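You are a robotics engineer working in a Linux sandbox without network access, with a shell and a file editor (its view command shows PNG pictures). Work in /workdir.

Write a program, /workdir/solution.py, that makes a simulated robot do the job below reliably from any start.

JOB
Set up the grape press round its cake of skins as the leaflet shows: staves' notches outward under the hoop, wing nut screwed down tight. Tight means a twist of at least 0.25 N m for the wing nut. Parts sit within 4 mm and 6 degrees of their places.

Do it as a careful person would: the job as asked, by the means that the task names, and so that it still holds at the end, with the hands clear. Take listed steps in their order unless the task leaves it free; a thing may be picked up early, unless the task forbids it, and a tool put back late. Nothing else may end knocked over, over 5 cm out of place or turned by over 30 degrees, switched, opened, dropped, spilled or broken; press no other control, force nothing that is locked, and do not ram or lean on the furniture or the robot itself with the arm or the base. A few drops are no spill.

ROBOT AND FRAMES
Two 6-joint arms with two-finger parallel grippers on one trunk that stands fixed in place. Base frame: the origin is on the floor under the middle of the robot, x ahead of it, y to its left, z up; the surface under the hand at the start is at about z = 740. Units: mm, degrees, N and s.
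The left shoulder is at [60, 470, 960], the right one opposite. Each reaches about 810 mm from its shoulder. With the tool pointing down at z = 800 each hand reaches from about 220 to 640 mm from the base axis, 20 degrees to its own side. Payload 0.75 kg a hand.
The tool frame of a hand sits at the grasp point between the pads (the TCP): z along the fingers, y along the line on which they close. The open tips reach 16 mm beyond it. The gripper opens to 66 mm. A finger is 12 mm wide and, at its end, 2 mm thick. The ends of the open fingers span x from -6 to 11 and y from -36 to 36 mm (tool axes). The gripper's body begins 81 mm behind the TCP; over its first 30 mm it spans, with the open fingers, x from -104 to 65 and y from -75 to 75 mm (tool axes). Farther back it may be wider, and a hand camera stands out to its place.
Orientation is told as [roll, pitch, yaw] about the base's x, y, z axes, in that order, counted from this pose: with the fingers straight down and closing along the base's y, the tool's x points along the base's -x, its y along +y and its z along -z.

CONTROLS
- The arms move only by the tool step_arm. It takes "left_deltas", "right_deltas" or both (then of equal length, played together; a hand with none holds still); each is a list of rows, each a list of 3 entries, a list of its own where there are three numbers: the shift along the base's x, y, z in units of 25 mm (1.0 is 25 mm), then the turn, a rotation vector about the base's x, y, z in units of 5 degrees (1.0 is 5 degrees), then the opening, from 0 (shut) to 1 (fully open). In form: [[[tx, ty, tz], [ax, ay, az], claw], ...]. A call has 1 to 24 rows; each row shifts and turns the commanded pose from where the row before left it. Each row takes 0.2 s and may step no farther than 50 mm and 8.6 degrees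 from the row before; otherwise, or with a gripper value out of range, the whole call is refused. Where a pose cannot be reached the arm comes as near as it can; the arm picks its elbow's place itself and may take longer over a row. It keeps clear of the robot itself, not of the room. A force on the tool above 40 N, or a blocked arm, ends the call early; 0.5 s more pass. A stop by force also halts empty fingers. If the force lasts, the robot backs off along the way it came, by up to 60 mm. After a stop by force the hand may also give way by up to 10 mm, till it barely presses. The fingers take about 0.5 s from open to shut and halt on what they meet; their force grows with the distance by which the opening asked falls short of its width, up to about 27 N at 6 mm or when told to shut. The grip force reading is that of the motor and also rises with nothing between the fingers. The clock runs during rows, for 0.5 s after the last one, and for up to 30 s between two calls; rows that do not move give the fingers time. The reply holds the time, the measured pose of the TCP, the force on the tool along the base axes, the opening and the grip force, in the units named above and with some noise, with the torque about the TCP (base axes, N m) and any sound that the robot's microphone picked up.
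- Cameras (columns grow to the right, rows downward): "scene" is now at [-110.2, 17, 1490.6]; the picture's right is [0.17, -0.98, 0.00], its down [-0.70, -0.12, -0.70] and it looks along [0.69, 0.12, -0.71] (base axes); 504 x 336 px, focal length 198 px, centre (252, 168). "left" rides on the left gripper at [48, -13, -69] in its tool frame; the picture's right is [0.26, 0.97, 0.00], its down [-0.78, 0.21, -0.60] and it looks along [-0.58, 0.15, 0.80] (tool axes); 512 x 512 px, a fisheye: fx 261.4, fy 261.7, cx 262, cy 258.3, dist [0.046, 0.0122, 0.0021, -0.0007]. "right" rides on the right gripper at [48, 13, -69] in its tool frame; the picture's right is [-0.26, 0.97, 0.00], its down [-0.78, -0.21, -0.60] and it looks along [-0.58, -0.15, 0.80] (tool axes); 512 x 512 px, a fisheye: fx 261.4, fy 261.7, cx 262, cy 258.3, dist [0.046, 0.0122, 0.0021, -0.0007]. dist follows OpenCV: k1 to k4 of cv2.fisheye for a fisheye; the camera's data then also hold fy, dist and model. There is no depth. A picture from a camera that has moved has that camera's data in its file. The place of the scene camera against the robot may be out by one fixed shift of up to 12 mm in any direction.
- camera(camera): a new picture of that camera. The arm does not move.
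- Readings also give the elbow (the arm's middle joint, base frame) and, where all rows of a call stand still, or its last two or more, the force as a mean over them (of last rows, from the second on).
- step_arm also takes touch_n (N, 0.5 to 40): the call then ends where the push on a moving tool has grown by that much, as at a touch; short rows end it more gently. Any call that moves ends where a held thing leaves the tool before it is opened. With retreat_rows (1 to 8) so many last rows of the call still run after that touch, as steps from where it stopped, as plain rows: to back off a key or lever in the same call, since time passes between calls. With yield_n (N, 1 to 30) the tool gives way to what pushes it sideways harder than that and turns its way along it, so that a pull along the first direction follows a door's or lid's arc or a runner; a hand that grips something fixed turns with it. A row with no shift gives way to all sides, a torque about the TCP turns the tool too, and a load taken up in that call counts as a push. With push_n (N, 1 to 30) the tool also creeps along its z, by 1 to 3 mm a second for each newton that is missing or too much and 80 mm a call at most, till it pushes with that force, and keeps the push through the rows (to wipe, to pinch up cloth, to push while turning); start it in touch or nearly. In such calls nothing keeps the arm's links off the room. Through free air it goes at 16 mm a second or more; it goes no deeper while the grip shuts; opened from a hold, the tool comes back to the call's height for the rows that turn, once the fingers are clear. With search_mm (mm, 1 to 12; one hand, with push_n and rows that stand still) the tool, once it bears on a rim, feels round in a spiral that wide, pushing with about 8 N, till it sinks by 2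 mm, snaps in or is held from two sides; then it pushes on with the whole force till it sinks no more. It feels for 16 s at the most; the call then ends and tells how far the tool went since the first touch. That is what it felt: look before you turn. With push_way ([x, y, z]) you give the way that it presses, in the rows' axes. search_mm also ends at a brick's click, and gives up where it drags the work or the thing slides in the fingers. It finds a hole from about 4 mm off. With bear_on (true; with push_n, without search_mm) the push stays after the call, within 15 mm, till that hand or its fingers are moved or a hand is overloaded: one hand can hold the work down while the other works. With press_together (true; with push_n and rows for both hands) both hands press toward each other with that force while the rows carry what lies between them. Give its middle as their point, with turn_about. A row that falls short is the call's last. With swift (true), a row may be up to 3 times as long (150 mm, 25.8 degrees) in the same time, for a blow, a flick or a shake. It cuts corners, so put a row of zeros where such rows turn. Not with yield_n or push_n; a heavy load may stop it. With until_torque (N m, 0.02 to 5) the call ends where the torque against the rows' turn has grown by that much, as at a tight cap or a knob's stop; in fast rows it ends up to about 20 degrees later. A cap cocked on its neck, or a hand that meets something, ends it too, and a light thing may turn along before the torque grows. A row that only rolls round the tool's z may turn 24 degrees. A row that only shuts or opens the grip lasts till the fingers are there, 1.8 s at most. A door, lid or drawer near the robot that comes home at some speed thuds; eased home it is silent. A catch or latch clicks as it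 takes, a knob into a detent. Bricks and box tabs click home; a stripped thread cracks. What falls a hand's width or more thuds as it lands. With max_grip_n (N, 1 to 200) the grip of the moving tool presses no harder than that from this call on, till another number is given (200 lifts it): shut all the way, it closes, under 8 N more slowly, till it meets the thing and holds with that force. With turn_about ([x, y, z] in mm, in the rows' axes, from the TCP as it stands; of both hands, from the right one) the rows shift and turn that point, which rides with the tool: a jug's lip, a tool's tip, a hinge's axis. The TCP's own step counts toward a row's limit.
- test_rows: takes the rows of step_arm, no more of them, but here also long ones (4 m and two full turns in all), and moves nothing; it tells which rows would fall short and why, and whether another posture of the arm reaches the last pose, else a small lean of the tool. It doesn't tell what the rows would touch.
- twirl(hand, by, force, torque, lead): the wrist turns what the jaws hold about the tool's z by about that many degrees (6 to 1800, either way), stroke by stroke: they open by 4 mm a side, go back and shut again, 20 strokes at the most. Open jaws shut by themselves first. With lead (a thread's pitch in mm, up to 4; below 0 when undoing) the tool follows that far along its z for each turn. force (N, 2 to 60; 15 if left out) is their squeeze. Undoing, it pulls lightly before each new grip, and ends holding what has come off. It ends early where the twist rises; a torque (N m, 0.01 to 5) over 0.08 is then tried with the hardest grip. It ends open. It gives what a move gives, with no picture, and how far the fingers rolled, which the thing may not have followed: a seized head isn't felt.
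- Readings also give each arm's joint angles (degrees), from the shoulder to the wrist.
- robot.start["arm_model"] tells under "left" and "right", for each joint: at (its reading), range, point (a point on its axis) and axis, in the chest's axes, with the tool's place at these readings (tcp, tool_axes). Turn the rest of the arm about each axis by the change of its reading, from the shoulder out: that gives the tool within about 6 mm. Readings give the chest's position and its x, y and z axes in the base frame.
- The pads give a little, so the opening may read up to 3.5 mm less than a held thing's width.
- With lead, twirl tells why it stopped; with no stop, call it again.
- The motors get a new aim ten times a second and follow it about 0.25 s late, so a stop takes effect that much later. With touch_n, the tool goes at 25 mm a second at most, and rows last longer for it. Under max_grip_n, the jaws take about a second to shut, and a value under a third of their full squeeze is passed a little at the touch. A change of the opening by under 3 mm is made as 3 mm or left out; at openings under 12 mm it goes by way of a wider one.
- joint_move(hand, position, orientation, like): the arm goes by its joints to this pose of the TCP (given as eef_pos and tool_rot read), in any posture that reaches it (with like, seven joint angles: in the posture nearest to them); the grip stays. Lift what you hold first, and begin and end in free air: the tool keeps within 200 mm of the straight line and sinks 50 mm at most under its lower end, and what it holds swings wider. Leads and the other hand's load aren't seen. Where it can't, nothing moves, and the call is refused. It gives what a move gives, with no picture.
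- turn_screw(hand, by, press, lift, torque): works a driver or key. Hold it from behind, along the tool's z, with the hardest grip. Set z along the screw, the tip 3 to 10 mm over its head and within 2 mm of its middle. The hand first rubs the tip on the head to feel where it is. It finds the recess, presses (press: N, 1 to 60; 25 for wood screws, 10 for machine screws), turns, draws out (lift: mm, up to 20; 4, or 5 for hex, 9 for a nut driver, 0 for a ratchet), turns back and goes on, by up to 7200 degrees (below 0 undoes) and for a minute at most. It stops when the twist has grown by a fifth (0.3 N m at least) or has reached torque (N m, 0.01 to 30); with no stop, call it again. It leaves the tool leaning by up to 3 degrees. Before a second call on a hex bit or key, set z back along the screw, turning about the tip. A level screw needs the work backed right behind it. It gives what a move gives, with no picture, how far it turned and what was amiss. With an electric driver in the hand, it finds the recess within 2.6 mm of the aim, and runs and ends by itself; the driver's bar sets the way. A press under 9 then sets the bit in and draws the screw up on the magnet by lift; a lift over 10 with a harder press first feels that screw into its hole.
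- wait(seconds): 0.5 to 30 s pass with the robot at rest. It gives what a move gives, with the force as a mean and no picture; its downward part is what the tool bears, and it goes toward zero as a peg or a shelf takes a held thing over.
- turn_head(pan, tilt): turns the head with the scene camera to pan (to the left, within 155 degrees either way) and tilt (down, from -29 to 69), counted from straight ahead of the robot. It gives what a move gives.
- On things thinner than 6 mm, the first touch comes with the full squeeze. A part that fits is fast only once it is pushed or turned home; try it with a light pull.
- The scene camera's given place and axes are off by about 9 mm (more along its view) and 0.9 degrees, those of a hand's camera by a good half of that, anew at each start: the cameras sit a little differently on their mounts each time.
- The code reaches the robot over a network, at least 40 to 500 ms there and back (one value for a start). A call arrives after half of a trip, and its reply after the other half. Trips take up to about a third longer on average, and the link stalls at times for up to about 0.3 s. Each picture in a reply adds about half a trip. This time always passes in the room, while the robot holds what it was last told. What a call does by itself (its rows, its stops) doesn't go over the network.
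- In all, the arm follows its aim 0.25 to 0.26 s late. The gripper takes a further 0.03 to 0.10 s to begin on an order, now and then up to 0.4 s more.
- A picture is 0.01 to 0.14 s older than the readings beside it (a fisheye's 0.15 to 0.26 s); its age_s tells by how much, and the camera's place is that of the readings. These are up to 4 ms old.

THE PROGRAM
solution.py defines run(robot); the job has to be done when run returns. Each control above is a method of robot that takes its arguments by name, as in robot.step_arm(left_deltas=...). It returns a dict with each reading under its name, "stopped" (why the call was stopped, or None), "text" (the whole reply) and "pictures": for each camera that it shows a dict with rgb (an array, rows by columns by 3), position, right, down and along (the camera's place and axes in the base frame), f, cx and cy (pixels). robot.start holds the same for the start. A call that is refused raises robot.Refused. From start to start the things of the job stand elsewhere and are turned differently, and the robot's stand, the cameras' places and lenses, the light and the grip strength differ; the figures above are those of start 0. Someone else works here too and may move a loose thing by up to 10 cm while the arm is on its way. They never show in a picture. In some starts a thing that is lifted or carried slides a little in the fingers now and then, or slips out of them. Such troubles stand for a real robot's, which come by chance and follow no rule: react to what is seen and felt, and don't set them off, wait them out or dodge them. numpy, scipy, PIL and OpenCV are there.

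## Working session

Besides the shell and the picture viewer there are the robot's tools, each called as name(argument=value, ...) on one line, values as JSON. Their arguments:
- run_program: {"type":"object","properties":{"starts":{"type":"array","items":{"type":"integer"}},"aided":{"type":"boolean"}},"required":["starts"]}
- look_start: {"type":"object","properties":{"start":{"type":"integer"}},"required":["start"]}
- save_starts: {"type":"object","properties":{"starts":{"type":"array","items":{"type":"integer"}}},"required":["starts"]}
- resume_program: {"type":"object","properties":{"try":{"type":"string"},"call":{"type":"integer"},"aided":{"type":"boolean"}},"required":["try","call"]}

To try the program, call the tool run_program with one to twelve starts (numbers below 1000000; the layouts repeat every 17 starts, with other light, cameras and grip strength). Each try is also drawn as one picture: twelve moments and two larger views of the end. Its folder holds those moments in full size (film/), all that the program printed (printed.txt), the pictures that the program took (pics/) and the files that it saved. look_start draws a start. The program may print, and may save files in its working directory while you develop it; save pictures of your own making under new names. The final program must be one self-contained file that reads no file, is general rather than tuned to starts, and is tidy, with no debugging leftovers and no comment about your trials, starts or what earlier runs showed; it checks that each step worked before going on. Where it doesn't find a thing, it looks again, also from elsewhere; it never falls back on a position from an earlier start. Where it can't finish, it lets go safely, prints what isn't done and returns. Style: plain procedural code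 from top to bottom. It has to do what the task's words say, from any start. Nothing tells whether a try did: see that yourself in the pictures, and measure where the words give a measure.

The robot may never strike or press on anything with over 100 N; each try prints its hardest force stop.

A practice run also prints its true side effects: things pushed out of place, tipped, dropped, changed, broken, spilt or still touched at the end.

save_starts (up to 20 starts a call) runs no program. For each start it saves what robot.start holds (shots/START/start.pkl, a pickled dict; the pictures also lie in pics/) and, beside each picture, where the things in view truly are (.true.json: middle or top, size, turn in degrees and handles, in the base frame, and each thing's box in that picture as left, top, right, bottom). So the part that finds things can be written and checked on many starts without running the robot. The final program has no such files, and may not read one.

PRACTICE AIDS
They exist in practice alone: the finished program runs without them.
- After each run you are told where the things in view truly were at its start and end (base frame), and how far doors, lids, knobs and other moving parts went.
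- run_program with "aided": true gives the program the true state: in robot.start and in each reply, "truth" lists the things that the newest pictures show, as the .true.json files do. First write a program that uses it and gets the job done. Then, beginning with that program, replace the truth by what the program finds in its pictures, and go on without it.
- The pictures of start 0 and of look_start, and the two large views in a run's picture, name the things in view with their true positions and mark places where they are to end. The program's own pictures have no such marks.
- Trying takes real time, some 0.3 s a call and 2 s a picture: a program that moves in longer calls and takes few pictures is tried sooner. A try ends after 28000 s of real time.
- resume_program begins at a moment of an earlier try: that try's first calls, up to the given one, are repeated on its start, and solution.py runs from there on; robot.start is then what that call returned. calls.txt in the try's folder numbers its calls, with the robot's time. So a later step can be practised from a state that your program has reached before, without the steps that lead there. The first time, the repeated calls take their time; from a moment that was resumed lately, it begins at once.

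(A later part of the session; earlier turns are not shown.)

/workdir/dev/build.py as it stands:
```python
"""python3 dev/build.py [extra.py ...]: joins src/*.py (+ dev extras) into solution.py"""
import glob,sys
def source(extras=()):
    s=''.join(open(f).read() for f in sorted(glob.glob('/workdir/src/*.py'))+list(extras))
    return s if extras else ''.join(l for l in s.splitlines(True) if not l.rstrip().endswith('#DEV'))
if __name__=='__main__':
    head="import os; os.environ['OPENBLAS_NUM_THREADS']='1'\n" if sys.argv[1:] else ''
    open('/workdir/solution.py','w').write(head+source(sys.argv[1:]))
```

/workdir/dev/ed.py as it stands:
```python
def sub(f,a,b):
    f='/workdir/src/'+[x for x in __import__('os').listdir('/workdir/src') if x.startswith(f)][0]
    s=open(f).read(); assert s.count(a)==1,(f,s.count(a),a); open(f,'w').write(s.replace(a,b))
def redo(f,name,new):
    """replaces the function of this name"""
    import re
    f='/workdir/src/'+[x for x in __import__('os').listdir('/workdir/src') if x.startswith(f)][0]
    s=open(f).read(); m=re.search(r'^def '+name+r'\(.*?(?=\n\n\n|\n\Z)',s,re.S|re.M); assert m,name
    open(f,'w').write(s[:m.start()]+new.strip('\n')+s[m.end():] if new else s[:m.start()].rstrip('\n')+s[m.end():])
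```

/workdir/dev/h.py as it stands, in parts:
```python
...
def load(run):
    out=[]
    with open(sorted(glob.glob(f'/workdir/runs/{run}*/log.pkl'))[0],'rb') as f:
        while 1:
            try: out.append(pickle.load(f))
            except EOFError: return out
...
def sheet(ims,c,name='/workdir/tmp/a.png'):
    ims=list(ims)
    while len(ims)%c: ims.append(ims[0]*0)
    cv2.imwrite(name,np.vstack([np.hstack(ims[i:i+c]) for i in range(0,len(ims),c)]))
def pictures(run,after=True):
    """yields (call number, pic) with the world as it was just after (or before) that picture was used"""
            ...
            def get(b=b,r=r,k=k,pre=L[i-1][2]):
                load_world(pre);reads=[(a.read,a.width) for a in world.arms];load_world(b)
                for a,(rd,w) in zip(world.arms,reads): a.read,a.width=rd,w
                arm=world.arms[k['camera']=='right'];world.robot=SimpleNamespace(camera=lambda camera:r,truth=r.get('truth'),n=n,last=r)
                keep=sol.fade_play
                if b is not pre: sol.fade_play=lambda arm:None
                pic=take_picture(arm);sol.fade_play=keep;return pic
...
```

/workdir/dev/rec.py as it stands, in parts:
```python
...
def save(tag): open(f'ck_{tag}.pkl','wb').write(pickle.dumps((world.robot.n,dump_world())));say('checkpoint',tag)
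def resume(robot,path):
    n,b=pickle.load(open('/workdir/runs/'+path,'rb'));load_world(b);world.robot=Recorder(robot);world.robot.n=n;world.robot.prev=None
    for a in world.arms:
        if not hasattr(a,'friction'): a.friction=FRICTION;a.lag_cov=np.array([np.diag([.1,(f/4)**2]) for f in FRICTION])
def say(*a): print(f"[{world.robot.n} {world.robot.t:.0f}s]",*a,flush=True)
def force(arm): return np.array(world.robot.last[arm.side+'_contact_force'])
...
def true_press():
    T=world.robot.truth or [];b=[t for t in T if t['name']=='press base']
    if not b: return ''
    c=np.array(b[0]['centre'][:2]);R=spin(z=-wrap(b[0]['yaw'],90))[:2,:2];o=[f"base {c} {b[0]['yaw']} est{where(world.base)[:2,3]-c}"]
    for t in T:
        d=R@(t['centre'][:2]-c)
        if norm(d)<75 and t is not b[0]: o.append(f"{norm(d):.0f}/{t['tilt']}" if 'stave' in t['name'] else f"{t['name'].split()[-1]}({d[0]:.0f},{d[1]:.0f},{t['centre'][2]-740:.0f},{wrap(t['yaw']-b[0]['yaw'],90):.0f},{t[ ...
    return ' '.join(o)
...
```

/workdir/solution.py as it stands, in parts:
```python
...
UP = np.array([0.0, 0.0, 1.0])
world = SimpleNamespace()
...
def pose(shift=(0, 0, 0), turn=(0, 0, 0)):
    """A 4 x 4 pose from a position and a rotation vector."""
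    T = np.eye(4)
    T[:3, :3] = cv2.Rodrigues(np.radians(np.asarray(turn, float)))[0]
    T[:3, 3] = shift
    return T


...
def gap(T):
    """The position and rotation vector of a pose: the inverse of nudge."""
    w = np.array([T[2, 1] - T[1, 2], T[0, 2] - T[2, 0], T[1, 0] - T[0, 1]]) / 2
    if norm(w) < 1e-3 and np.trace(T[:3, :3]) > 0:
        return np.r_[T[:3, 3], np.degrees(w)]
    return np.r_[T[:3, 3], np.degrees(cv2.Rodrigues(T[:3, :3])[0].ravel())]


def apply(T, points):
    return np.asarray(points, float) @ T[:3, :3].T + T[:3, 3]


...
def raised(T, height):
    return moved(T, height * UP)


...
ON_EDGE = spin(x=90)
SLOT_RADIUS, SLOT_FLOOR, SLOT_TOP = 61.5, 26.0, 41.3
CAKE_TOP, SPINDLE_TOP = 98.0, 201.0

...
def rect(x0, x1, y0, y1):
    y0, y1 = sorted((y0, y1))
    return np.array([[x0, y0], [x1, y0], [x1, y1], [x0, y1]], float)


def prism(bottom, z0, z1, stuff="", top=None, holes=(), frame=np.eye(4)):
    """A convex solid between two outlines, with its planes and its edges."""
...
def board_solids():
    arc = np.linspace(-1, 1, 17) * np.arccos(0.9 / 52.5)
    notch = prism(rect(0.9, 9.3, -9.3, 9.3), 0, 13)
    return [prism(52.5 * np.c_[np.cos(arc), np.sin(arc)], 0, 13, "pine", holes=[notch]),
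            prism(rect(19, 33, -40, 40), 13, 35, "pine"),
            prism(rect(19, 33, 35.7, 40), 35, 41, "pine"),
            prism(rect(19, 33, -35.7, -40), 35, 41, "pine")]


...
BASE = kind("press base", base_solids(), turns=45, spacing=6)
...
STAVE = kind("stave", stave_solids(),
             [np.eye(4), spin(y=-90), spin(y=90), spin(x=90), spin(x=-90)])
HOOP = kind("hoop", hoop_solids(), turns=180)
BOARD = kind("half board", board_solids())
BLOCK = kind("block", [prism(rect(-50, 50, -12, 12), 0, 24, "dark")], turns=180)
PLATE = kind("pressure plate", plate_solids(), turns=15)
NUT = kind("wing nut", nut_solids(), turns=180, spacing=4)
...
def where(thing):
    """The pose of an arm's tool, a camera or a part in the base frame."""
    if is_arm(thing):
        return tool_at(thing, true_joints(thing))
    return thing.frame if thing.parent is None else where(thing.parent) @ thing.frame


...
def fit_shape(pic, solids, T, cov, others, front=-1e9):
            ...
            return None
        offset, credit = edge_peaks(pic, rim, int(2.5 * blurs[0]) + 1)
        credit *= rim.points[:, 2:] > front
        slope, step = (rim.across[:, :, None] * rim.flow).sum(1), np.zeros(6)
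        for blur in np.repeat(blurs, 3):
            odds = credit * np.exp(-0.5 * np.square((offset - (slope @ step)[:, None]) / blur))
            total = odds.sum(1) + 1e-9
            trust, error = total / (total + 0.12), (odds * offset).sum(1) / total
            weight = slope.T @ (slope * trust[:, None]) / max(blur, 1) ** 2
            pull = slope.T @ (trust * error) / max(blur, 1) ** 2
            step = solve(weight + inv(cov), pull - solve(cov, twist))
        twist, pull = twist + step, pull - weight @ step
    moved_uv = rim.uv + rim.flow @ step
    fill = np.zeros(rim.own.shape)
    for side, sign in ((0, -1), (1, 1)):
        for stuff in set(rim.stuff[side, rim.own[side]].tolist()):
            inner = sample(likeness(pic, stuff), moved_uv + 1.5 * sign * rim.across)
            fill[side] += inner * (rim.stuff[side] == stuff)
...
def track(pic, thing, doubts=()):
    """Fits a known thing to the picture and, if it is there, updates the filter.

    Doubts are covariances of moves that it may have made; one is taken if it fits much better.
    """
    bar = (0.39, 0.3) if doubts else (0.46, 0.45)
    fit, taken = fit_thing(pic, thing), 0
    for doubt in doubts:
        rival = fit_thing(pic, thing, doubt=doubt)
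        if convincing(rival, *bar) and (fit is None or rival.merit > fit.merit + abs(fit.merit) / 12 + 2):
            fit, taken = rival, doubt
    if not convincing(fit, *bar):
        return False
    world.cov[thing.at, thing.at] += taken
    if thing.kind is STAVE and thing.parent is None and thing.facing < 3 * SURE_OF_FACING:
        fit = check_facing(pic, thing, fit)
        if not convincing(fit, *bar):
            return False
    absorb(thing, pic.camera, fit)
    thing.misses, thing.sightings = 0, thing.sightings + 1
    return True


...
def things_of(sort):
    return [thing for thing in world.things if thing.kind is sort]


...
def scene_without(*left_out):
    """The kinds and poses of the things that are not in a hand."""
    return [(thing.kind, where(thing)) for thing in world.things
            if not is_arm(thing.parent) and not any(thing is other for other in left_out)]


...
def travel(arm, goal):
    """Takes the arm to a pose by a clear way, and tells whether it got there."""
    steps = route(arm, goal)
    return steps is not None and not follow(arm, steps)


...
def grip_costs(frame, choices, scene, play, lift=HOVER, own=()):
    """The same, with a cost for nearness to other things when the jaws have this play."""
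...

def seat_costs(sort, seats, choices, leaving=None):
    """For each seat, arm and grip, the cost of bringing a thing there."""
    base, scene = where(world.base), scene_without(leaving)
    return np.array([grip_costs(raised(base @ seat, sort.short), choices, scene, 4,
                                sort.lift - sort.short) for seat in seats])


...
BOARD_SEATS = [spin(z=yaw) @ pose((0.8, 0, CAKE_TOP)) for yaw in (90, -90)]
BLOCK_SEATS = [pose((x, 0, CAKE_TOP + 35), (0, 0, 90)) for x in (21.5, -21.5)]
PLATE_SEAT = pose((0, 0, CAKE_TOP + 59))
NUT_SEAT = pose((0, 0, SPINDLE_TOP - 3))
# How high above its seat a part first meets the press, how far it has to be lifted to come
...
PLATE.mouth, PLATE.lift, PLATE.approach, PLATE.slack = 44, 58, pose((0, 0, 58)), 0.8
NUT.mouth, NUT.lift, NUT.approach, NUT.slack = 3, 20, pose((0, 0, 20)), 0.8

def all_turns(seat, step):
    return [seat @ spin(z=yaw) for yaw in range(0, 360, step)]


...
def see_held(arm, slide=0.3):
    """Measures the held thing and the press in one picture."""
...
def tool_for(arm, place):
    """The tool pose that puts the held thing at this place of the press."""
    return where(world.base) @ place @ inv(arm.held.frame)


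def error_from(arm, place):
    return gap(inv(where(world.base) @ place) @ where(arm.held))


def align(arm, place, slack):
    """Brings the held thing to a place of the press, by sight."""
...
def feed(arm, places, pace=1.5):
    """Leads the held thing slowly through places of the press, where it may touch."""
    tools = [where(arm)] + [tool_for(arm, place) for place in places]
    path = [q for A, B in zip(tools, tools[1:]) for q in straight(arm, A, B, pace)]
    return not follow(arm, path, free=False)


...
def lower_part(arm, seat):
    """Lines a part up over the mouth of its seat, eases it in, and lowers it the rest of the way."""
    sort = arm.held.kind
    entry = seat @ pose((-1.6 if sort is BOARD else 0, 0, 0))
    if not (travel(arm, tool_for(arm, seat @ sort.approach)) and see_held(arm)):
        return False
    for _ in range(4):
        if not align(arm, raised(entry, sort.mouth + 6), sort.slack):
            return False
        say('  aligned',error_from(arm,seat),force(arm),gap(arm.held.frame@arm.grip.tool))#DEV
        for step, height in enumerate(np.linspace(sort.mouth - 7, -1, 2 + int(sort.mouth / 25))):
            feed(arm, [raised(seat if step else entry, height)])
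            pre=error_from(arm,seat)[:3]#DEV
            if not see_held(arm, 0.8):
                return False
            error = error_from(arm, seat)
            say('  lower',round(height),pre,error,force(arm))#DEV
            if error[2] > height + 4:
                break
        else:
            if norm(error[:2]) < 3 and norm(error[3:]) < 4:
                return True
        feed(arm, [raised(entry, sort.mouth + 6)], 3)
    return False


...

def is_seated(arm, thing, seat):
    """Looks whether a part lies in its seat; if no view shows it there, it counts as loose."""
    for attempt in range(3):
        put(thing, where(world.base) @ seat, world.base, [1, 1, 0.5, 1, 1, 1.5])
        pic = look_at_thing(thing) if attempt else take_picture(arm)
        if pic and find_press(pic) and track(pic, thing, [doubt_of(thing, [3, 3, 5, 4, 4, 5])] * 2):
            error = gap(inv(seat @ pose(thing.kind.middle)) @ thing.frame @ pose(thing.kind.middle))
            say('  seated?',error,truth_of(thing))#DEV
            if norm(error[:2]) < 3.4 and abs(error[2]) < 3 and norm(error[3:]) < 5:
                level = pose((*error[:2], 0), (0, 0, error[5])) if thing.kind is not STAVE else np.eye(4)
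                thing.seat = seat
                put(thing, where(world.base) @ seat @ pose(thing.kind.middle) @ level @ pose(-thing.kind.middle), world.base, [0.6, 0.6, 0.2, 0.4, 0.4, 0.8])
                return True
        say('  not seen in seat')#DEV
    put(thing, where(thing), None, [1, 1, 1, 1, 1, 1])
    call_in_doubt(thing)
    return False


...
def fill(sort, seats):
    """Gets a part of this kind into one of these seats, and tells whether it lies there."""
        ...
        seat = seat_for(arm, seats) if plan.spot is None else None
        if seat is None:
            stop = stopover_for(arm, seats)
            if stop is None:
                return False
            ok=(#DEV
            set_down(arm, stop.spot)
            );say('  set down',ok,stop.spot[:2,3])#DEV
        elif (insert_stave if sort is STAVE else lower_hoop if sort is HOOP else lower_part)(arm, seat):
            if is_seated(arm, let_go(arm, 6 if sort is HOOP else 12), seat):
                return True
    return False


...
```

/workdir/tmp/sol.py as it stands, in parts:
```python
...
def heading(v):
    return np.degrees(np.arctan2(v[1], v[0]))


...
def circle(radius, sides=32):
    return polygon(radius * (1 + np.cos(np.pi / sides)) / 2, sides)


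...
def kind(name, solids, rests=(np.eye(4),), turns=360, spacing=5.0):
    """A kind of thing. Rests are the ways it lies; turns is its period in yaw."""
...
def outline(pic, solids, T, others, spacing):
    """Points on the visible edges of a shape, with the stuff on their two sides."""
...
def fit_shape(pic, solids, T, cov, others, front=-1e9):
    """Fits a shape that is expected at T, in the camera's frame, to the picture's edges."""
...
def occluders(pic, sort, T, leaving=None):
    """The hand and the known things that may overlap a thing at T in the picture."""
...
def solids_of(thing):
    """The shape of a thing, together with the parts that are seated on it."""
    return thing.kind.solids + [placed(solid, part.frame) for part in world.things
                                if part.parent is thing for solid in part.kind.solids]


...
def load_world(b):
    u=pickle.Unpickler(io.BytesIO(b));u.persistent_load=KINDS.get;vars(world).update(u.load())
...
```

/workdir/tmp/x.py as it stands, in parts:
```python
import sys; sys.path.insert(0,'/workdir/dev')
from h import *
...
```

```bash
cd /workdir/dev; cat > /workdir/tmp/e.py <<'E'
import sys; sys.path.insert(0,'/workdir/dev')
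from ed import *
sub('b','SLOT_RADIUS, SLOT_FLOOR, SLOT_TOP = 61.5, 26.0, 41.3','SLOT_RADIUS, SLOT_FLOOR, SLOT_TOP = 61.2, 26.0, 41.3')
sub('b','CAKE_TOP, SPINDLE_TOP = 98.0, 201.0','CAKE_TOP, SPINDLE_TOP = 99.8, 201.0')
sub('b','''prism(rect(19, 33, -40, 40), 13, 35, "pine"),
            prism(rect(19, 33, 35.7, 40), 35, 41, "pine"),
            prism(rect(19, 33, -35.7, -40), 35, 41, "pine")]''','''prism(rect(19, 33, -40, 40), 13, 35.5, "pine"),
            prism(rect(19, 33, 35.7, 40), 35.5, 41, "pine"),
            prism(rect(19, 33, -35.7, -40), 35.5, 41, "pine")]''')
sub('g','(x, 0, CAKE_TOP + 35)','(x, 0, CAKE_TOP + 35.5)')
sub('g','CAKE_TOP + 59)','CAKE_TOP + 59.5)')
sub('d','bar = (0.39, 0.3) if doubts else (0.46, 0.45)','bar = (0.32 if thing.kind is BASE else 0.39, 0.3) if doubts else (0.46, 0.45)')
sub('d','''            weight = slope.T @ (slope * trust[:, None]) / max(blur, 1) ** 2
            pull = slope.T @ (trust * error) / max(blur, 1) ** 2''','''            say_so = trust * np.where((rim.stuff == "steel").any(0), 4, 1) / max(blur, 1) ** 2
            weight, pull = slope.T @ (slope * say_so[:, None]), slope.T @ (say_so * error)'''.replace('say_so','votes'))
redo('g','seat_costs','''
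def seat_costs(sort, seats, choices):
    """For each seat, arm and grip, the cost of bringing a thing there and seeing the press."""
    base, scene, costs = where(world.base), scene_without(), []
    lenses = np.array([[(grip.tool @ arm.camera.frame)[:3, 3] for grip in choices]
                       for arm in world.arms])
    for seat in seats:
        squint = np.maximum(70 - norm(apply(seat, lenses) - SPINDLE_TOP * UP, axis=2), 0) / 12
        costs.append(squint + grip_costs(raised(base @ seat, sort.short), choices, scene, 4,
                                         sort.lift - sort.short))
    return np.array(costs)
''')
sub('j','np.linspace(sort.mouth - 7, -1, 2 + int(sort.mouth / 25))','np.linspace(-1, sort.mouth - 7, 1 + int(sort.mouth / 15))[::-1]')
sub('j','''        elif (insert_stave if sort is STAVE else lower_hoop if sort is HOOP else lower_part)(arm, seat):''','''        elif {STAVE.name: insert_stave, HOOP.name: lower_hoop, NUT.name: start_nut}.get(
                sort.name, lower_part)(arm, seat):''')
sub('j','''def is_seated(''','''def start_nut(arm, seat):
    """Sets the nut squarely on the spindle and presses it until its thread has taken."""
    if not (travel(arm, tool_for(arm, seat @ NUT.approach)) and see_held(arm)):
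        return False
    for _ in range(4):
        if not align(arm, raised(seat, NUT.mouth + 6), NUT.slack):
            return False
        say('  aligned',error_from(arm,seat),force(arm),gap(arm.held.frame@arm.grip.tool))#DEV
        feed(arm, [raised(seat, -2)])
        if not see_held(arm, 0.8):
            return False
        error = error_from(arm, seat)
        say('  pressed',error,force(arm),gap(arm.held.frame@arm.grip.tool))#DEV
        if error[2] < 2 and norm(error[:2]) < 2.5:
            return True
        feed(arm, [raised(seat, NUT.mouth + 6)], 3)
    return False


def is_seated(''')
sub('g','NUT_SEAT = pose((0, 0, SPINDLE_TOP - 3))','NUT_SEAT = pose((0, 0, SPINDLE_TOP - 8))')
sub('g','NUT.slack = 3, 20, pose((0, 0, 20)), 0.8','NUT.slack = 8, 25, pose((0, 0, 25)), 0.8')
E
python3 /workdir/tmp/e.py; cat > t5.py <<'E'
def run(robot):
    resume(robot,'028_start19/ck_bo1.pkl')
    for t in things_of(BOARD): t.frame[2,3]=CAKE_TOP
    for tag,sort,seats in [(f'bl{i}',BLOCK,all_turns(s,180)) for i,s in enumerate(BLOCK_SEATS)]+[('plate',PLATE,all_turns(PLATE_SEAT,20)),('nut',NUT,all_turns(NUT_SEAT,20))]:
        if not fill(sort,seats): say('FAILED');return
        save(tag)
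    say(true_press())
E
cd ..; python3 dev/build.py dev/rec.py dev/t5.py; python3 -c "import ast;ast.parse(open('solution.py').read())"; tail -3 runs/028_start19/calls.txt | cut -c1-150
```

```text
593 1004.1 s step_arm
594 1005.3 s step_arm
595 1005.4 s camera
```

resume_program(try="028_start19", call=506, aided=true)

```text
start 19: the program ran to its end; ended at 1112 s after 163 calls; force stops 0; side effects: none; picture: runs/029_start19/film.png
truly, at the start (base frame, mm): press base middle [367.0, -8.0, 840.0], turned -94.0 degrees; oak stave middle [545.0, 164.0, 791.0], turned -133.0 degrees; oak stave middle [364.0, 379.0, 791.0], turned 102.0 degrees; oak stave middle [529.0, 265.0, 791.0], turned -96.0 degrees; oak stave middle [452.0, 421.0, 791.0], turned 55.0 degrees; oak stave middle [223.0, -50.0, 791.0], turned 30.0 degrees; oak stave middle [425.0, 127.0, 791.0], turned 91.0 degrees; oak stave middle [456.0, 266.0, 791.0], turned -121.0 degrees; oak stave middle [445.0, 198.0, 791.0], turned 122.0 degrees; iron hoop middle [272.0, -273.0, 749.0], turned -86.0 degrees; half board middle [431.0, -173.0, 760.0], turned -83.0 degrees; dark block middle [536.0, -280.0, 752.0], turned -68.0 degrees; half board middle [451.0, -391.0, 760.0], turned 1.0 degrees; dark block middle [305.0, -527.0, 752.0], turned -48.0 degrees; pressure plate middle [559.0, -530.0, 750.0], turned 104.0 degrees; wing nut middle [538.0, -134.0, 757.0], turned -96.0 degrees
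truly, at the end (base frame, mm): press base middle [376.0, -11.0, 840.0], turned -95.0 degrees; oak stave middle [329.0, -52.0, 817.0], turned -140.0 degrees; oak stave middle [371.0, -72.0, 817.0], turned -95.0 degrees; oak stave middle [336.0, 35.0, 817.0], turned 130.0 degrees; oak stave middle [381.0, 49.0, 817.0], turned 85.0 degrees; oak stave middle [436.0, -16.0, 817.0], turned -5.0 degrees; oak stave middle [422.0, 28.0, 817.0], turned 40.0 degrees; oak stave middle [315.0, -7.0, 817.0], turned 175.0 degrees; oak stave middle [416.0, -57.0, 817.0], turned -50.0 degrees; iron hoop middle [376.0, -13.0, 855.0], turned 85.0 degrees; half board middle [368.0, -40.0, 860.0], turned -101.0 degrees; dark block middle [395.0, -17.0, 888.0], turned 81.0 degrees; half board middle [378.0, 15.0, 860.0], turned 83.0 degrees; dark block middle [352.0, -14.0, 888.0], turned -97.0 degrees; pressure plate middle [375.0, -12.0, 910.0], turned -140.0 degrees; wing nut middle [376.0, -11.0, 949.0], turned -124.0 degrees
 0.1] [ 1.5  3.1 -1.4] [ 0.5 -1.  -0.2 -1.7  0.3 -0.5]
[561 962s]   lower -1 [ 0.8 -0.1 -0.8] [ 0.8 -0.1  0.9 -0.3 -0.1 -0. ] [0.5 0.8 1.6]
[564 966s]   seated? [-0.3  1.1 -1.7  0.2  2.7 -3.1] ('true-base', array([-24.,  -2., 148.]), -97.0, 0, 'est', array([-22.4,   1. , 145.6]))
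[564 966s] checkpoint bl1
[564 966s] pressure plate right 34 lean 20.0 turn 120 cost 1.9  [ 558.4 -532.2  750. ]
[579 988s]   pick True 33.1 [ 0.3  0.  -0.   0.4 -0.6  0.3] [ 1.2 -0.2 -5.8]
[592 1006s]   aligned [-0.1 -0.6 49.8 -0.3  0.2  0.3] [ 1.7  3.  -4.8] [ 0.4 -0.  -0.1 -0.2 -0.5 -0.9]
[594 1009s]   lower 37 [-1.6 -0.  39.1] [-1.4 -0.2 39.4  0.2  0.7  0.4] [1.6 3.2 1.2]
[596 1013s]   lower 18 [-3.3 -0.  22. ] [-3.6 -0.5 19.9 -0.3  1.9  0.9] [1.7 3.1 1.3]
[598 1017s]   lower -1 [-3.6  0.3  3.3] [-2.9  0.3  3.6 -0.1  0.2  0.4] [1.5 3.1 0.9]
[610 1031s]   aligned [ 0.1 -0.6 50.4  0.  -0.4 -0.1] [-4.1 -6.6 -4.5] [ 0.4 -0.1 -0.2 -0.6 -1.  -1.6]
[612 1034s]   lower 37 [-2.   0.2 37.4] [-2.2  0.2 37.4 -0.1  0.8 -0.2] [4.2 5.3 3.2]
[614 1038s]   lower 18 [-2.8  0.3 22.8] [-2.8 -0.3 21.2 -0.1  1.6  0.9] [2.8 4.3 0.6]
[616 1042s]   lower -1 [-2.7 -0.3  4.2] [-2.4 -0.3  4.6 -0.3  0.6 -0.2] [3.4 5.9 1.3]
[627 1055s]   aligned [ 0.3 -0.7 48.8 -0.1 -0.3  0.2] [ 2.9  5.7 -2.9] [ 0.3 -0.1 -0.  -0.8 -1.1 -2.1]
[629 1058s]   lower 37 [-0.5 -0.  38.8] [-0.6 -0.4 38.9 -0.2  0.   0.2] [0.3 0.8 0.7]
[631 1062s]   lower 18 [-2.2  0.2 22.7] [-2.4 -0.3 21.2 -0.3  1.4  0.8] [2.4 2.9 0.9]
[633 1066s]   lower -1 [-2.2 -0.3  2. ] [-1.8 -0.   2.5 -0.2  0.5  0.3] [2.4 2.5 0.5]
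[636 1071s]   seated? [-1.4 -0.1 -0.2  0.4 -0.1  0.5] ('true-base', array([ -1.,  -1., 170.]), -140.0, 0, 'est', array([  0.8,   1.1, 169.1]))
[636 1071s] checkpoint plate
[636 1071s] wing nut right 32.2 lean 20.0 turn 0 cost 2.2  [ 537.4 -133.7  756.9]
[657 1094s]   pick True 31.3 [-1.2 -0.2  0.   0.1 -0.1 -0.1] [ 2.4  1.1 -5. ]
[664 1103s]   aligned [ 0.6  0.3 14.9  0.2  0.1 -0.2] [ 0.2  0.6 -3.7] [-1.1 -0.2 -0.1  0.2 -0.  -0.1]
[666 1107s]   pressed [-2.1  0.6 -1.3  0.2  0.1 -0. ] [1.2 1.7 1.7] [-1.7 -0.1  0.3  0.4  0.1 -0.2]
[669 1112s]   seated? [-1.8  0.3 -0.8  0.4  0.1 -0.1] ('true-base', array([  0.,   0., 209.]), -124.0, 0, 'est', array([  1.4,   1.3, 209.2]))
[669 1112s] checkpoint nut
[669 1112s] base [376. -11.] -95.0 est[-3.5 -2.2] 62/1 61/0 61/0 60/1 60/0 60/0 61/0 61/0 hoop(0,-2,115,0,0) board(-5,-30,120,-6,0) block(19,-4,148,-4,0) board(-0,26,120,-2,0) block(-24,-5,148,-2,0) plate(-1,-1,170,-45,0) nut(0,0,209,-29,0)
```

```bash
cd /workdir; head -12 runs/029_start19/printed.txt | cut -c1-200; cd dev; cat > tp.py <<'E'
"""tp.py run lo hi: true press state whenever it changes"""
from h import *
L=load(sys.argv[1]);n=None;last=None
for name,k,r in L:
    if name=='world': n=k['n'];load_world(r) if r else 0;continue
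    if n is None or not r.get('truth') or not int(sys.argv[2])<=n+1<=int(sys.argv[3]) or not hasattr(world,'base'): continue
    world.robot=SimpleNamespace(truth=r['truth']);s=true_press();t=' '.join(x for x in s.split(']')[-1].split() if '(' in x)
    if t!=last: print(n+1,name,s.split(' est')[0],t)
    last=t
E
python3 tp.py 029 500 670 | cut -c1-220
```

```text
[506 0s] block right 24 lean 10.0 turn 0 cost 4.6  [ 535.1 -280.4  751.4]
[519 903s]   pick True 22.9 [-0.6 -0.1  1.   1.  -0.2  1.2] [-0.2  0.9 -3.9]
[528 916s]   aligned [ 0.1 -0.2 11.   0.4  0.2  0. ] [-3.3 -4.3 -0.7] [-0.7 -0.1  1.3  0.9 -0.2  1.3]
[530 919s]   lower -1 [ 0.5  0.5 -0.5] [ 0.5  0.2 -1.1  0.3  0.  -0.3] [0.8 0.8 1.7]
[533 922s]   seated? [ 1.3  0.1 -0.8  0.6  0.3 -0.4] ('true-base', array([ 21.,  -4., 148.]), 85.0, 0, 'est', array([ 21.5,  -2.9, 146.5]))
[533 922s] checkpoint bl0
[533 922s] block right 24 lean 10.0 turn 0 cost 5.1  [ 303.6 -528.8  751.5]
[547 942s]   pick True 22.9 [ 0.5 -1.1 -0.2 -1.9  0.3 -0.5] [ 0.2  0.1 -4.1]
[559 959s]   aligned [ 0.2  0.1 12.7 -0.1  0.1  0.1] [ 1.5  3.1 -1.4] [ 0.5 -1.  -0.2 -1.7  0.3 -0.5]
[561 962s]   lower -1 [ 0.8 -0.1 -0.8] [ 0.8 -0.1  0.9 -0.3 -0.1 -0. ] [0.5 0.8 1.6]
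[564 966s]   seated? [-0.3  1.1 -1.7  0.2  2.7 -3.1] ('true-base', array([-24.,  -2., 148.]), -97.0, 0, 'est', array([-22.4,   1. , 145.6]))
[564 966s] checkpoint bl1
510 camera base [376. -11.] -95.0 hoop(-1,-2,115,0,0) board(-2,-28,120,0,0) board(-1,27,120,0,0)
521 step_arm base [376. -11.] -95.0 hoop(-1,-2,115,0,0) board(-2,-28,120,0,0) block(19,-3,230,0,1) board(-1,27,120,0,0)
523 step_arm base [376. -11.] -95.0 hoop(-1,-2,115,0,0) board(-2,-28,120,0,0) block(22,-0,162,0,1) board(-1,27,120,0,0)
524 step_arm base [376. -11.] -95.0 hoop(-1,-2,115,0,0) board(-2,-28,120,0,0) block(21,-2,159,1,1) board(-1,27,120,0,0)
525 step_arm base [376. -11.] -95.0 hoop(-1,-2,115,0,0) board(-2,-28,120,0,0) block(20,-1,160,1,1) board(-1,27,120,0,0)
527 step_arm base [376. -11.] -95.0 hoop(-1,-2,115,0,0) board(-2,-28,120,0,0) block(21,-1,160,1,1) board(-1,27,120,0,0)
529 step_arm base [376. -11.] -95.0 hoop(-1,-2,115,0,0) board(-2,-28,120,0,0) block(21,-2,149,0,1) board(-1,27,120,0,0)
531 step_arm base [376. -11.] -95.0 hoop(-1,-2,115,0,0) board(-2,-28,120,0,0) block(21,-2,148,0,0) board(-1,27,120,0,0)
549 step_arm base [376. -11.] -95.0 hoop(-1,-2,115,0,0) board(-2,-28,120,0,0) block(21,-2,148,0,0) board(-1,27,120,0,0) block(-28,-3,224,0,2)
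551 step_arm base [376. -11.] -95.0 hoop(-1,-2,115,0,0) board(-2,-28,120,0,0) block(21,-2,148,0,0) board(-1,27,120,0,0) block(-26,-5,162,1,2)
552 step_arm base [376. -11.] -95.0 hoop(-1,-2,115,0,0) board(-2,-28,120,0,0) block(21,-2,148,0,0) board(-1,27,120,0,0) block(-25,-5,159,1,2)
554 step_arm base [376. -11.] -95.0 hoop(-1,-2,115,0,0) board(-2,-28,120,0,0) block(21,-2,148,0,0) board(-1,27,120,0,0) block(-25,-5,162,1,2)
556 step_arm base [376. -11.] -95.0 hoop(-1,-2,115,0,0) board(-2,-28,120,0,0) block(21,-2,148,0,0) board(-1,27,120,0,0) block(-23,-4,163,1,2)
557 step_arm base [376. -11.] -95.0 hoop(-1,-2,115,0,0) board(-2,-28,120,0,0) block(21,-2,148,0,0) board(-1,27,120,0,0) block(-24,-7,159,1,2)
558 step_arm base [376. -11.] -95.0 hoop(-1,-2,115,0,0) board(-2,-28,120,0,0) block(21,-2,148,0,0) board(-1,27,120,0,0) block(-24,-5,164,1,2)
560 step_arm base [376. -11.] -95.0 hoop(-1,-2,115,0,0) board(-2,-28,120,0,0) block(21,-2,148,0,0) board(-1,27,120,0,0) block(-23,-4,150,1,2)
562 step_arm base [376. -11.] -95.0 hoop(-1,-2,115,0,0) board(-6,-29,120,-6,0) block(20,-3,148,-5,0) board(-0,27,120,-2,0) block(-24,-3,148,-2,0)
563 step_arm base [376. -11.] -95.0 hoop(-1,-2,115,0,0) board(-5,-30,120,-6,0) block(19,-3,148,-4,0) board(-0,27,120,-2,0) block(-24,-4,148,-2,0)
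581 step_arm base [376. -11.] -95.0 hoop(-1,-2,115,0,0) board(-5,-30,120,-6,0) block(19,-3,148,-4,0) board(-0,27,120,-2,0) block(-24,-4,148,-2,0) plate(-10,-8,225,-42,1)
583 step_arm base [376. -11.] -95.0 hoop(-1,-2,115,0,0) board(-5,-30,120,-6,0) block(19,-3,148,-4,0) board(-0,27,120,-2,0) block(-24,-4,148,-2,0) plate(-0,-7,222,-43,1)
584 step_arm base [376. -11.] -95.0 hoop(-1,-2,115,0,0) board(-5,-30,120,-6,0) block(19,-3,148,-4,0) board(-0,27,120,-2,0) block(-24,-4,148,-2,0) plate(-4,-4,219,-43,1)
585 step_arm base [376. -11.] -95.0 hoop(-1,-2,115,0,0) board(-5,-30,120,-6,0) block(19,-3,148,-4,0) board(-0,27,120,-2,0) block(-24,-4,148,-2,0) plate(-2,-4,219,-43,1)
587 step_arm base [376. -11.] -95.0 hoop(-1,-2,115,0,0) board(-5,-30,120,-6,0) block(19,-3,148,-4,0) board(-0,27,120,-2,0) block(-24,-4,148,-2,0) plate(-2,-4,218,-44,1)
588 step_arm base [376. -11.] -95.0 hoop(-1,-2,115,0,0) board(-5,-30,120,-6,0) block(19,-3,148,-4,0) board(-0,27,120,-2,0) block(-24,-4,148,-2,0) plate(-2,-4,217,-44,1)
589 step_arm base [376. -11.] -95.0 hoop(-1,-2,115,0,0) board(-5,-30,120,-6,0) block(19,-3,148,-4,0) board(-0,27,120,-2,0) block(-24,-4,148,-2,0) plate(-3,-4,218,-43,1)
590 step_arm base [376. -11.] -95.0 hoop(-1,-2,115,0,0) board(-5,-30,120,-6,0) block(19,-3,148,-4,0) board(-0,27,120,-2,0) block(-24,-4,148,-2,0) plate(-2,-4,219,-44,1)
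591 step_arm base [376. -11.] -95.0 hoop(-1,-2,115,0,0) board(-5,-30,120,-6,0) block(19,-3,148,-4,0) board(-0,27,120,-2,0) block(-24,-4,148,-2,0) plate(-3,-3,219,-43,1)
593 step_arm base [376. -11.] -95.0 hoop(-1,-2,115,0,0) board(-5,-30,120,-6,0) block(19,-3,148,-4,0) board(-0,27,120,-2,0) block(-24,-4,148,-2,0) plate(-2,-2,208,-43,2)
595 step_arm base [376. -11.] -95.0 hoop(0,-2,115,0,0) board(-5,-30,120,-6,0) block(19,-3,148,-4,0) board(-0,27,120,-2,0) block(-24,-4,148,-2,0) plate(-1,-1,191,-44,2)
597 step_arm base [376. -11.] -95.0 hoop(0,-2,115,0,0) board(-5,-30,120,-6,0) block(19,-3,148,-4,0) board(-0,27,120,-2,0) block(-24,-4,148,-2,0) plate(0,-1,174,-44,1)
599 step_arm base [376. -11.] -95.0 hoop(0,-2,115,0,0) board(-5,-30,120,-6,0) block(19,-3,148,-4,0) board(-0,27,120,-2,0) block(-24,-4,148,-2,0) plate(0,-2,219,-45,1)
600 step_arm base [376. -11.] -95.0 hoop(0,-2,115,0,0) board(-5,-30,120,-6,0) block(19,-3,148,-4,0) board(-0,27,120,-2,0) block(-24,-4,148,-2,0) plate(0,-2,221,-45,1)
601 step_arm base [376. -11.] -95.0 hoop(0,-2,115,0,0) board(-5,-30,120,-6,0) block(19,-3,148,-4,0) board(-0,27,120,-2,0) block(-24,-4,148,-2,0) plate(-1,-2,221,-45,1)
602 step_arm base [376. -11.] -95.0 hoop(0,-2,115,0,0) board(-5,-30,120,-6,0) block(19,-3,148,-4,0) board(-0,27,120,-2,0) block(-24,-4,148,-2,0) plate(-1,-3,221,-45,1)
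605 step_arm base [376. -11.] -95.0 hoop(0,-2,115,0,0) board(-5,-30,120,-6,0) block(19,-3,148,-4,0) board(-0,27,120,-2,0) block(-24,-4,148,-2,0) plate(-2,-4,219,-44,1)
606 step_arm base [376. -11.] -95.0 hoop(0,-2,115,0,0) board(-5,-30,120,-6,0) block(19,-3,148,-4,0) board(-0,27,120,-2,0) block(-24,-4,148,-2,0) plate(-3,-3,221,-44,1)
607 step_arm base [376. -11.] -95.0 hoop(0,-2,115,0,0) board(-5,-30,120,-6,0) block(19,-3,148,-4,0) board(-0,27,120,-2,0) block(-24,-4,148,-2,0) plate(-2,-1,221,-44,1)
608 step_arm base [376. -11.] -95.0 hoop(0,-2,115,0,0) board(-5,-30,120,-6,0) block(19,-3,148,-4,0) board(-0,27,120,-2,0) block(-24,-4,148,-2,0) plate(-4,-2,220,-44,1)
609 step_arm base [376. -11.] -95.0 hoop(0,-2,115,0,0) board(-5,-30,120,-6,0) block(19,-3,148,-4,0) board(-0,27,120,-2,0) block(-24,-4,148,-2,0) plate(-3,-2,220,-44,0)
611 step_arm base [376. -11.] -95.0 hoop(0,-2,115,0,0) board(-5,-30,120,-6,0) block(19,-3,148,-4,0) board(-0,27,120,-2,0) block(-24,-4,148,-2,0) plate(-1,-1,207,-44,1)
613 step_arm base [376. -11.] -95.0 hoop(0,-2,115,0,0) board(-5,-30,120,-6,0) block(19,-3,148,-4,0) board(-0,27,120,-2,0) block(-24,-4,148,-2,0) plate(-1,-1,192,-44,2)
615 step_arm base [376. -11.] -95.0 hoop(0,-2,115,0,0) board(-5,-30,120,-6,0) block(19,-3,148,-4,0) board(-0,27,120,-2,0) block(-24,-4,148,-2,0) plate(-1,-1,175,-45,1)
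617 step_arm base [376. -11.] -95.0 hoop(0,-2,115,0,0) board(-5,-30,120,-6,0) block(19,-4,148,-4,0) board(-0,26,120,-2,0) block(-24,-4,148,-2,0) plate(-2,-4,219,-45,1)
619 step_arm base [376. -11.] -95.0 hoop(0,-2,115,0,0) board(-5,-30,120,-6,0) block(19,-4,148,-4,0) board(-0,26,120,-2,0) block(-24,-4,148,-2,0) plate(-2,-4,220,-45,1)
620 step_arm base [376. -11.] -95.0 hoop(0,-2,115,0,0) board(-5,-30,120,-6,0) block(19,-4,148,-4,0) board(-0,26,120,-2,0) block(-24,-4,148,-2,0) plate(-1,-2,220,-45,0)
622 step_arm base [376. -11.] -95.0 hoop(0,-2,115,0,0) board(-5,-30,120,-6,0) block(19,-4,148,-4,0) board(-0,26,120,-2,0) block(-24,-4,148,-2,0) plate(-3,-1,220,-44,0)
623 step_arm base [376. -11.] -95.0 hoop(0,-2,115,0,0) board(-5,-30,120,-6,0) block(19,-4,148,-4,0) board(-0,26,120,-2,0) block(-24,-4,148,-2,0) plate(-3,-2,218,-44,0)
628 step_arm base [376. -11.] -95.0 hoop(0,-2,115,0,0) board(-5,-30,120,-6,0) block(19,-4,148,-4,0) board(-0,26,120,-2,0) block(-24,-4,148,-2,0) plate(-2,-2,208,-44,1)
630 step_arm base [376. -11.] -95.0 hoop(0,-2,115,0,0) board(-5,-30,120,-6,0) block(19,-4,148,-4,0) board(-0,26,120,-2,0) block(-24,-4,148,-2,0) plate(-1,-1,192,-45,2)
632 step_arm base [376. -11.] -95.0 hoop(0,-2,115,0,0) board(-5,-30,120,-6,0) block(19,-4,148,-4,0) board(-0,26,120,-2,0) block(-24,-4,148,-2,0) plate(-1,-1,173,-45,1)
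634 step_arm base [376. -11.] -95.0 hoop(0,-2,115,0,0) board(-5,-30,120,-6,0) block(19,-4,148,-4,0) board(-0,26,120,-2,0) block(-24,-5,148,-2,0) plate(-1,-1,170,-45,0)
658 step_arm base [376. -11.] -95.0 hoop(0,-2,115,0,0) board(-5,-30,120,-6,0) block(19,-4,148,-4,0) board(-0,26,120,-2,0) block(-24,-5,148,-2,0) plate(-1,-1,170,-45,0) nut(-5,-4,236,-29,0)
660 step_arm base [376. -11.] -95.0 hoop(0,-2,115,0,0) board(-5,-30,120,-6,0) block(19,-4,148,-4,0) board(-0,26,120,-2,0) block(-24,-5,148,-2,0) plate(-1,-1,170,-45,0) nut(-2,-0,224,-29,0)
661 step_arm base [376. -11.] -95.0 hoop(0,-2,115,0,0) board(-5,-30,120,-6,0) block(19,-4,148,-4,0) board(-0,26,120,-2,0) block(-24,-5,148,-2,0) plate(-1,-1,170,-45,0) nut(-2,-1,222,-28,0)
662 step_arm base [376. -11.] -95.0 hoop(0,-2,115,0,0) board(-5,-30,120,-6,0) block(19,-4,148,-4,0) board(-0,26,120,-2,0) block(-24,-5,148,-2,0) plate(-1,-1,170,-45,0) nut(-2,-3,223,-29,0)
663 step_arm base [376. -11.] -95.0 hoop(0,-2,115,0,0) board(-5,-30,120,-6,0) block(19,-4,148,-4,0) board(-0,26,120,-2,0) block(-24,-5,148,-2,0) plate(-1,-1,170,-45,0) nut(-2,-2,225,-29,0)
665 step_arm base [376. -11.] -95.0 hoop(0,-2,115,0,0) board(-5,-30,120,-6,0) block(19,-4,148,-4,0) board(-0,26,120,-2,0) block(-24,-5,148,-2,0) plate(-1,-1,170,-45,0) nut(0,0,209,-29,0)
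```

```bash
cd /workdir/dev; cat > /workdir/tmp/x.py <<'E'
import sys; sys.path.insert(0,'/workdir/dev')
from h import *
ims=[]
for n,get in pictures('029_start19',after=True):
    if n in (522,528,533,550,559,564,582,592,598,636,659,664,669):
        pic=get();b=world.base;cam=inv(where(pic.camera));V=cam@where(b)
        kids=[(t.kind.solids,cam@where(t)) for t in world.things if t.parent is b];oc=occluders(pic,BASE,where(b),b)+kids
        o=[]
        for nm,s,sp in (('spin',BASE.solids[3:],[2,2,.3,.01,.01,.01]),('rim',BASE.solids[:1],[2,2,.3,.01,.01,.01])):
            f=fit_shape(pic,s,V,np.diag(np.square(sp)),oc+[([x for x in BASE.solids if not any(x is y for y in s)],V)])
            o.append(f and f"{nm} {gap(inv(V)@f.view)[:2]} n{f.count} {f.edges:.2f}")
        for t in things_of(HOOP):
            f=fit_shape(pic,t.kind.solids,cam@where(t),np.diag(np.square([2,2,.3,.01,.01,1])),occluders(pic,HOOP,where(t),t));o.append(f and f"hoop {t.frame[:2,3]} -> {(inv(V)@f.view)[:2,3]} n{f.count} {f.edges:.2f}")
        print(n,*o)
        if n in (533,564,592,636):
            im=(255*(pic.smooth[:,:,::-1]/255.)**0.65).astype('u1');im=cv2.resize(im,None,fx=1.36,fy=1.36,interpolation=cv2.INTER_CUBIC)
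            r=outline(pic,solids_of(b),V,occluders(pic,BASE,where(b),b),4)
            for u in (r.uv+.5)*1.36-.5: cv2.circle(im,(int(round(u[0])),int(round(u[1]))),0,(0,255,0),-1)
            ims.append(im[::-1,::-1])
print(heading(where(b)[:3,0]));sheet(ims,2)
E
python3 /workdir/tmp/x.py
```

```text
522 spin [0.2 0.7] n29 0.76 rim [ 0.3 -0.1] n324 0.69 hoop [ 1.4 -0.1] -> [ 0.2 -2.2] n320 0.74
528 spin [ 0.4 -0.8] n47 0.71 rim [ 0.2 -0.1] n399 0.62 hoop [ 1.4 -0.1] -> [-0.1 -2.1] n464 0.73
533 spin [ 0.3 -0.3] n80 0.72 rim [ 0.6 -0.1] n354 0.68 hoop [ 1.4 -0.1] -> [ 0.1 -1.9] n387 0.76
550 None rim [ 0.  -0.1] n333 0.69 hoop [ 1.4 -0.1] -> [ 0.9 -1. ] n355 0.69
559 spin [0.4 0.1] n33 0.74 rim [ 0.4 -0.3] n368 0.69 hoop [ 1.4 -0.1] -> [ 0.8 -0.3] n415 0.76
564 spin [0.3 0.1] n100 0.72 rim [ 0.4 -0.4] n357 0.68 hoop [ 1.4 -0.1] -> [ 0.7 -0.3] n411 0.68
582 None rim [0.6 0.3] n129 0.68 hoop [ 1.4 -0.1] -> [ 0.9 -0.4] n318 0.74
592 None rim [0.8 0.7] n83 0.60 hoop [ 1.4 -0.1] -> [ 1.  -0.3] n238 0.71
598 spin [0.8 1.8] n68 0.75 rim [1.3 2.3] n59 0.66 hoop [ 1.4 -0.1] -> [1.  0.5] n249 0.70
636 spin [0.5 0.8] n59 0.74 rim [1.9 1.8] n73 0.60 hoop [ 1.4 -0.1] -> [ 1.  -0.3] n301 0.71
659 None rim [1.9 1.9] n102 0.58 hoop [ 1.4 -0.1] -> [ 1.4 -0.1] n335 0.73
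664 None rim [2.  1.9] n85 0.60 hoop [ 1.4 -0.1] -> [ 1.3 -0.2] n302 0.73
669 spin [1.1 1.4] n16 0.74 rim [1.8 1.6] n104 0.64 hoop [ 1.4 -0.1] -> [ 1.2 -0.4] n261 0.72
-3.732005220425613
```

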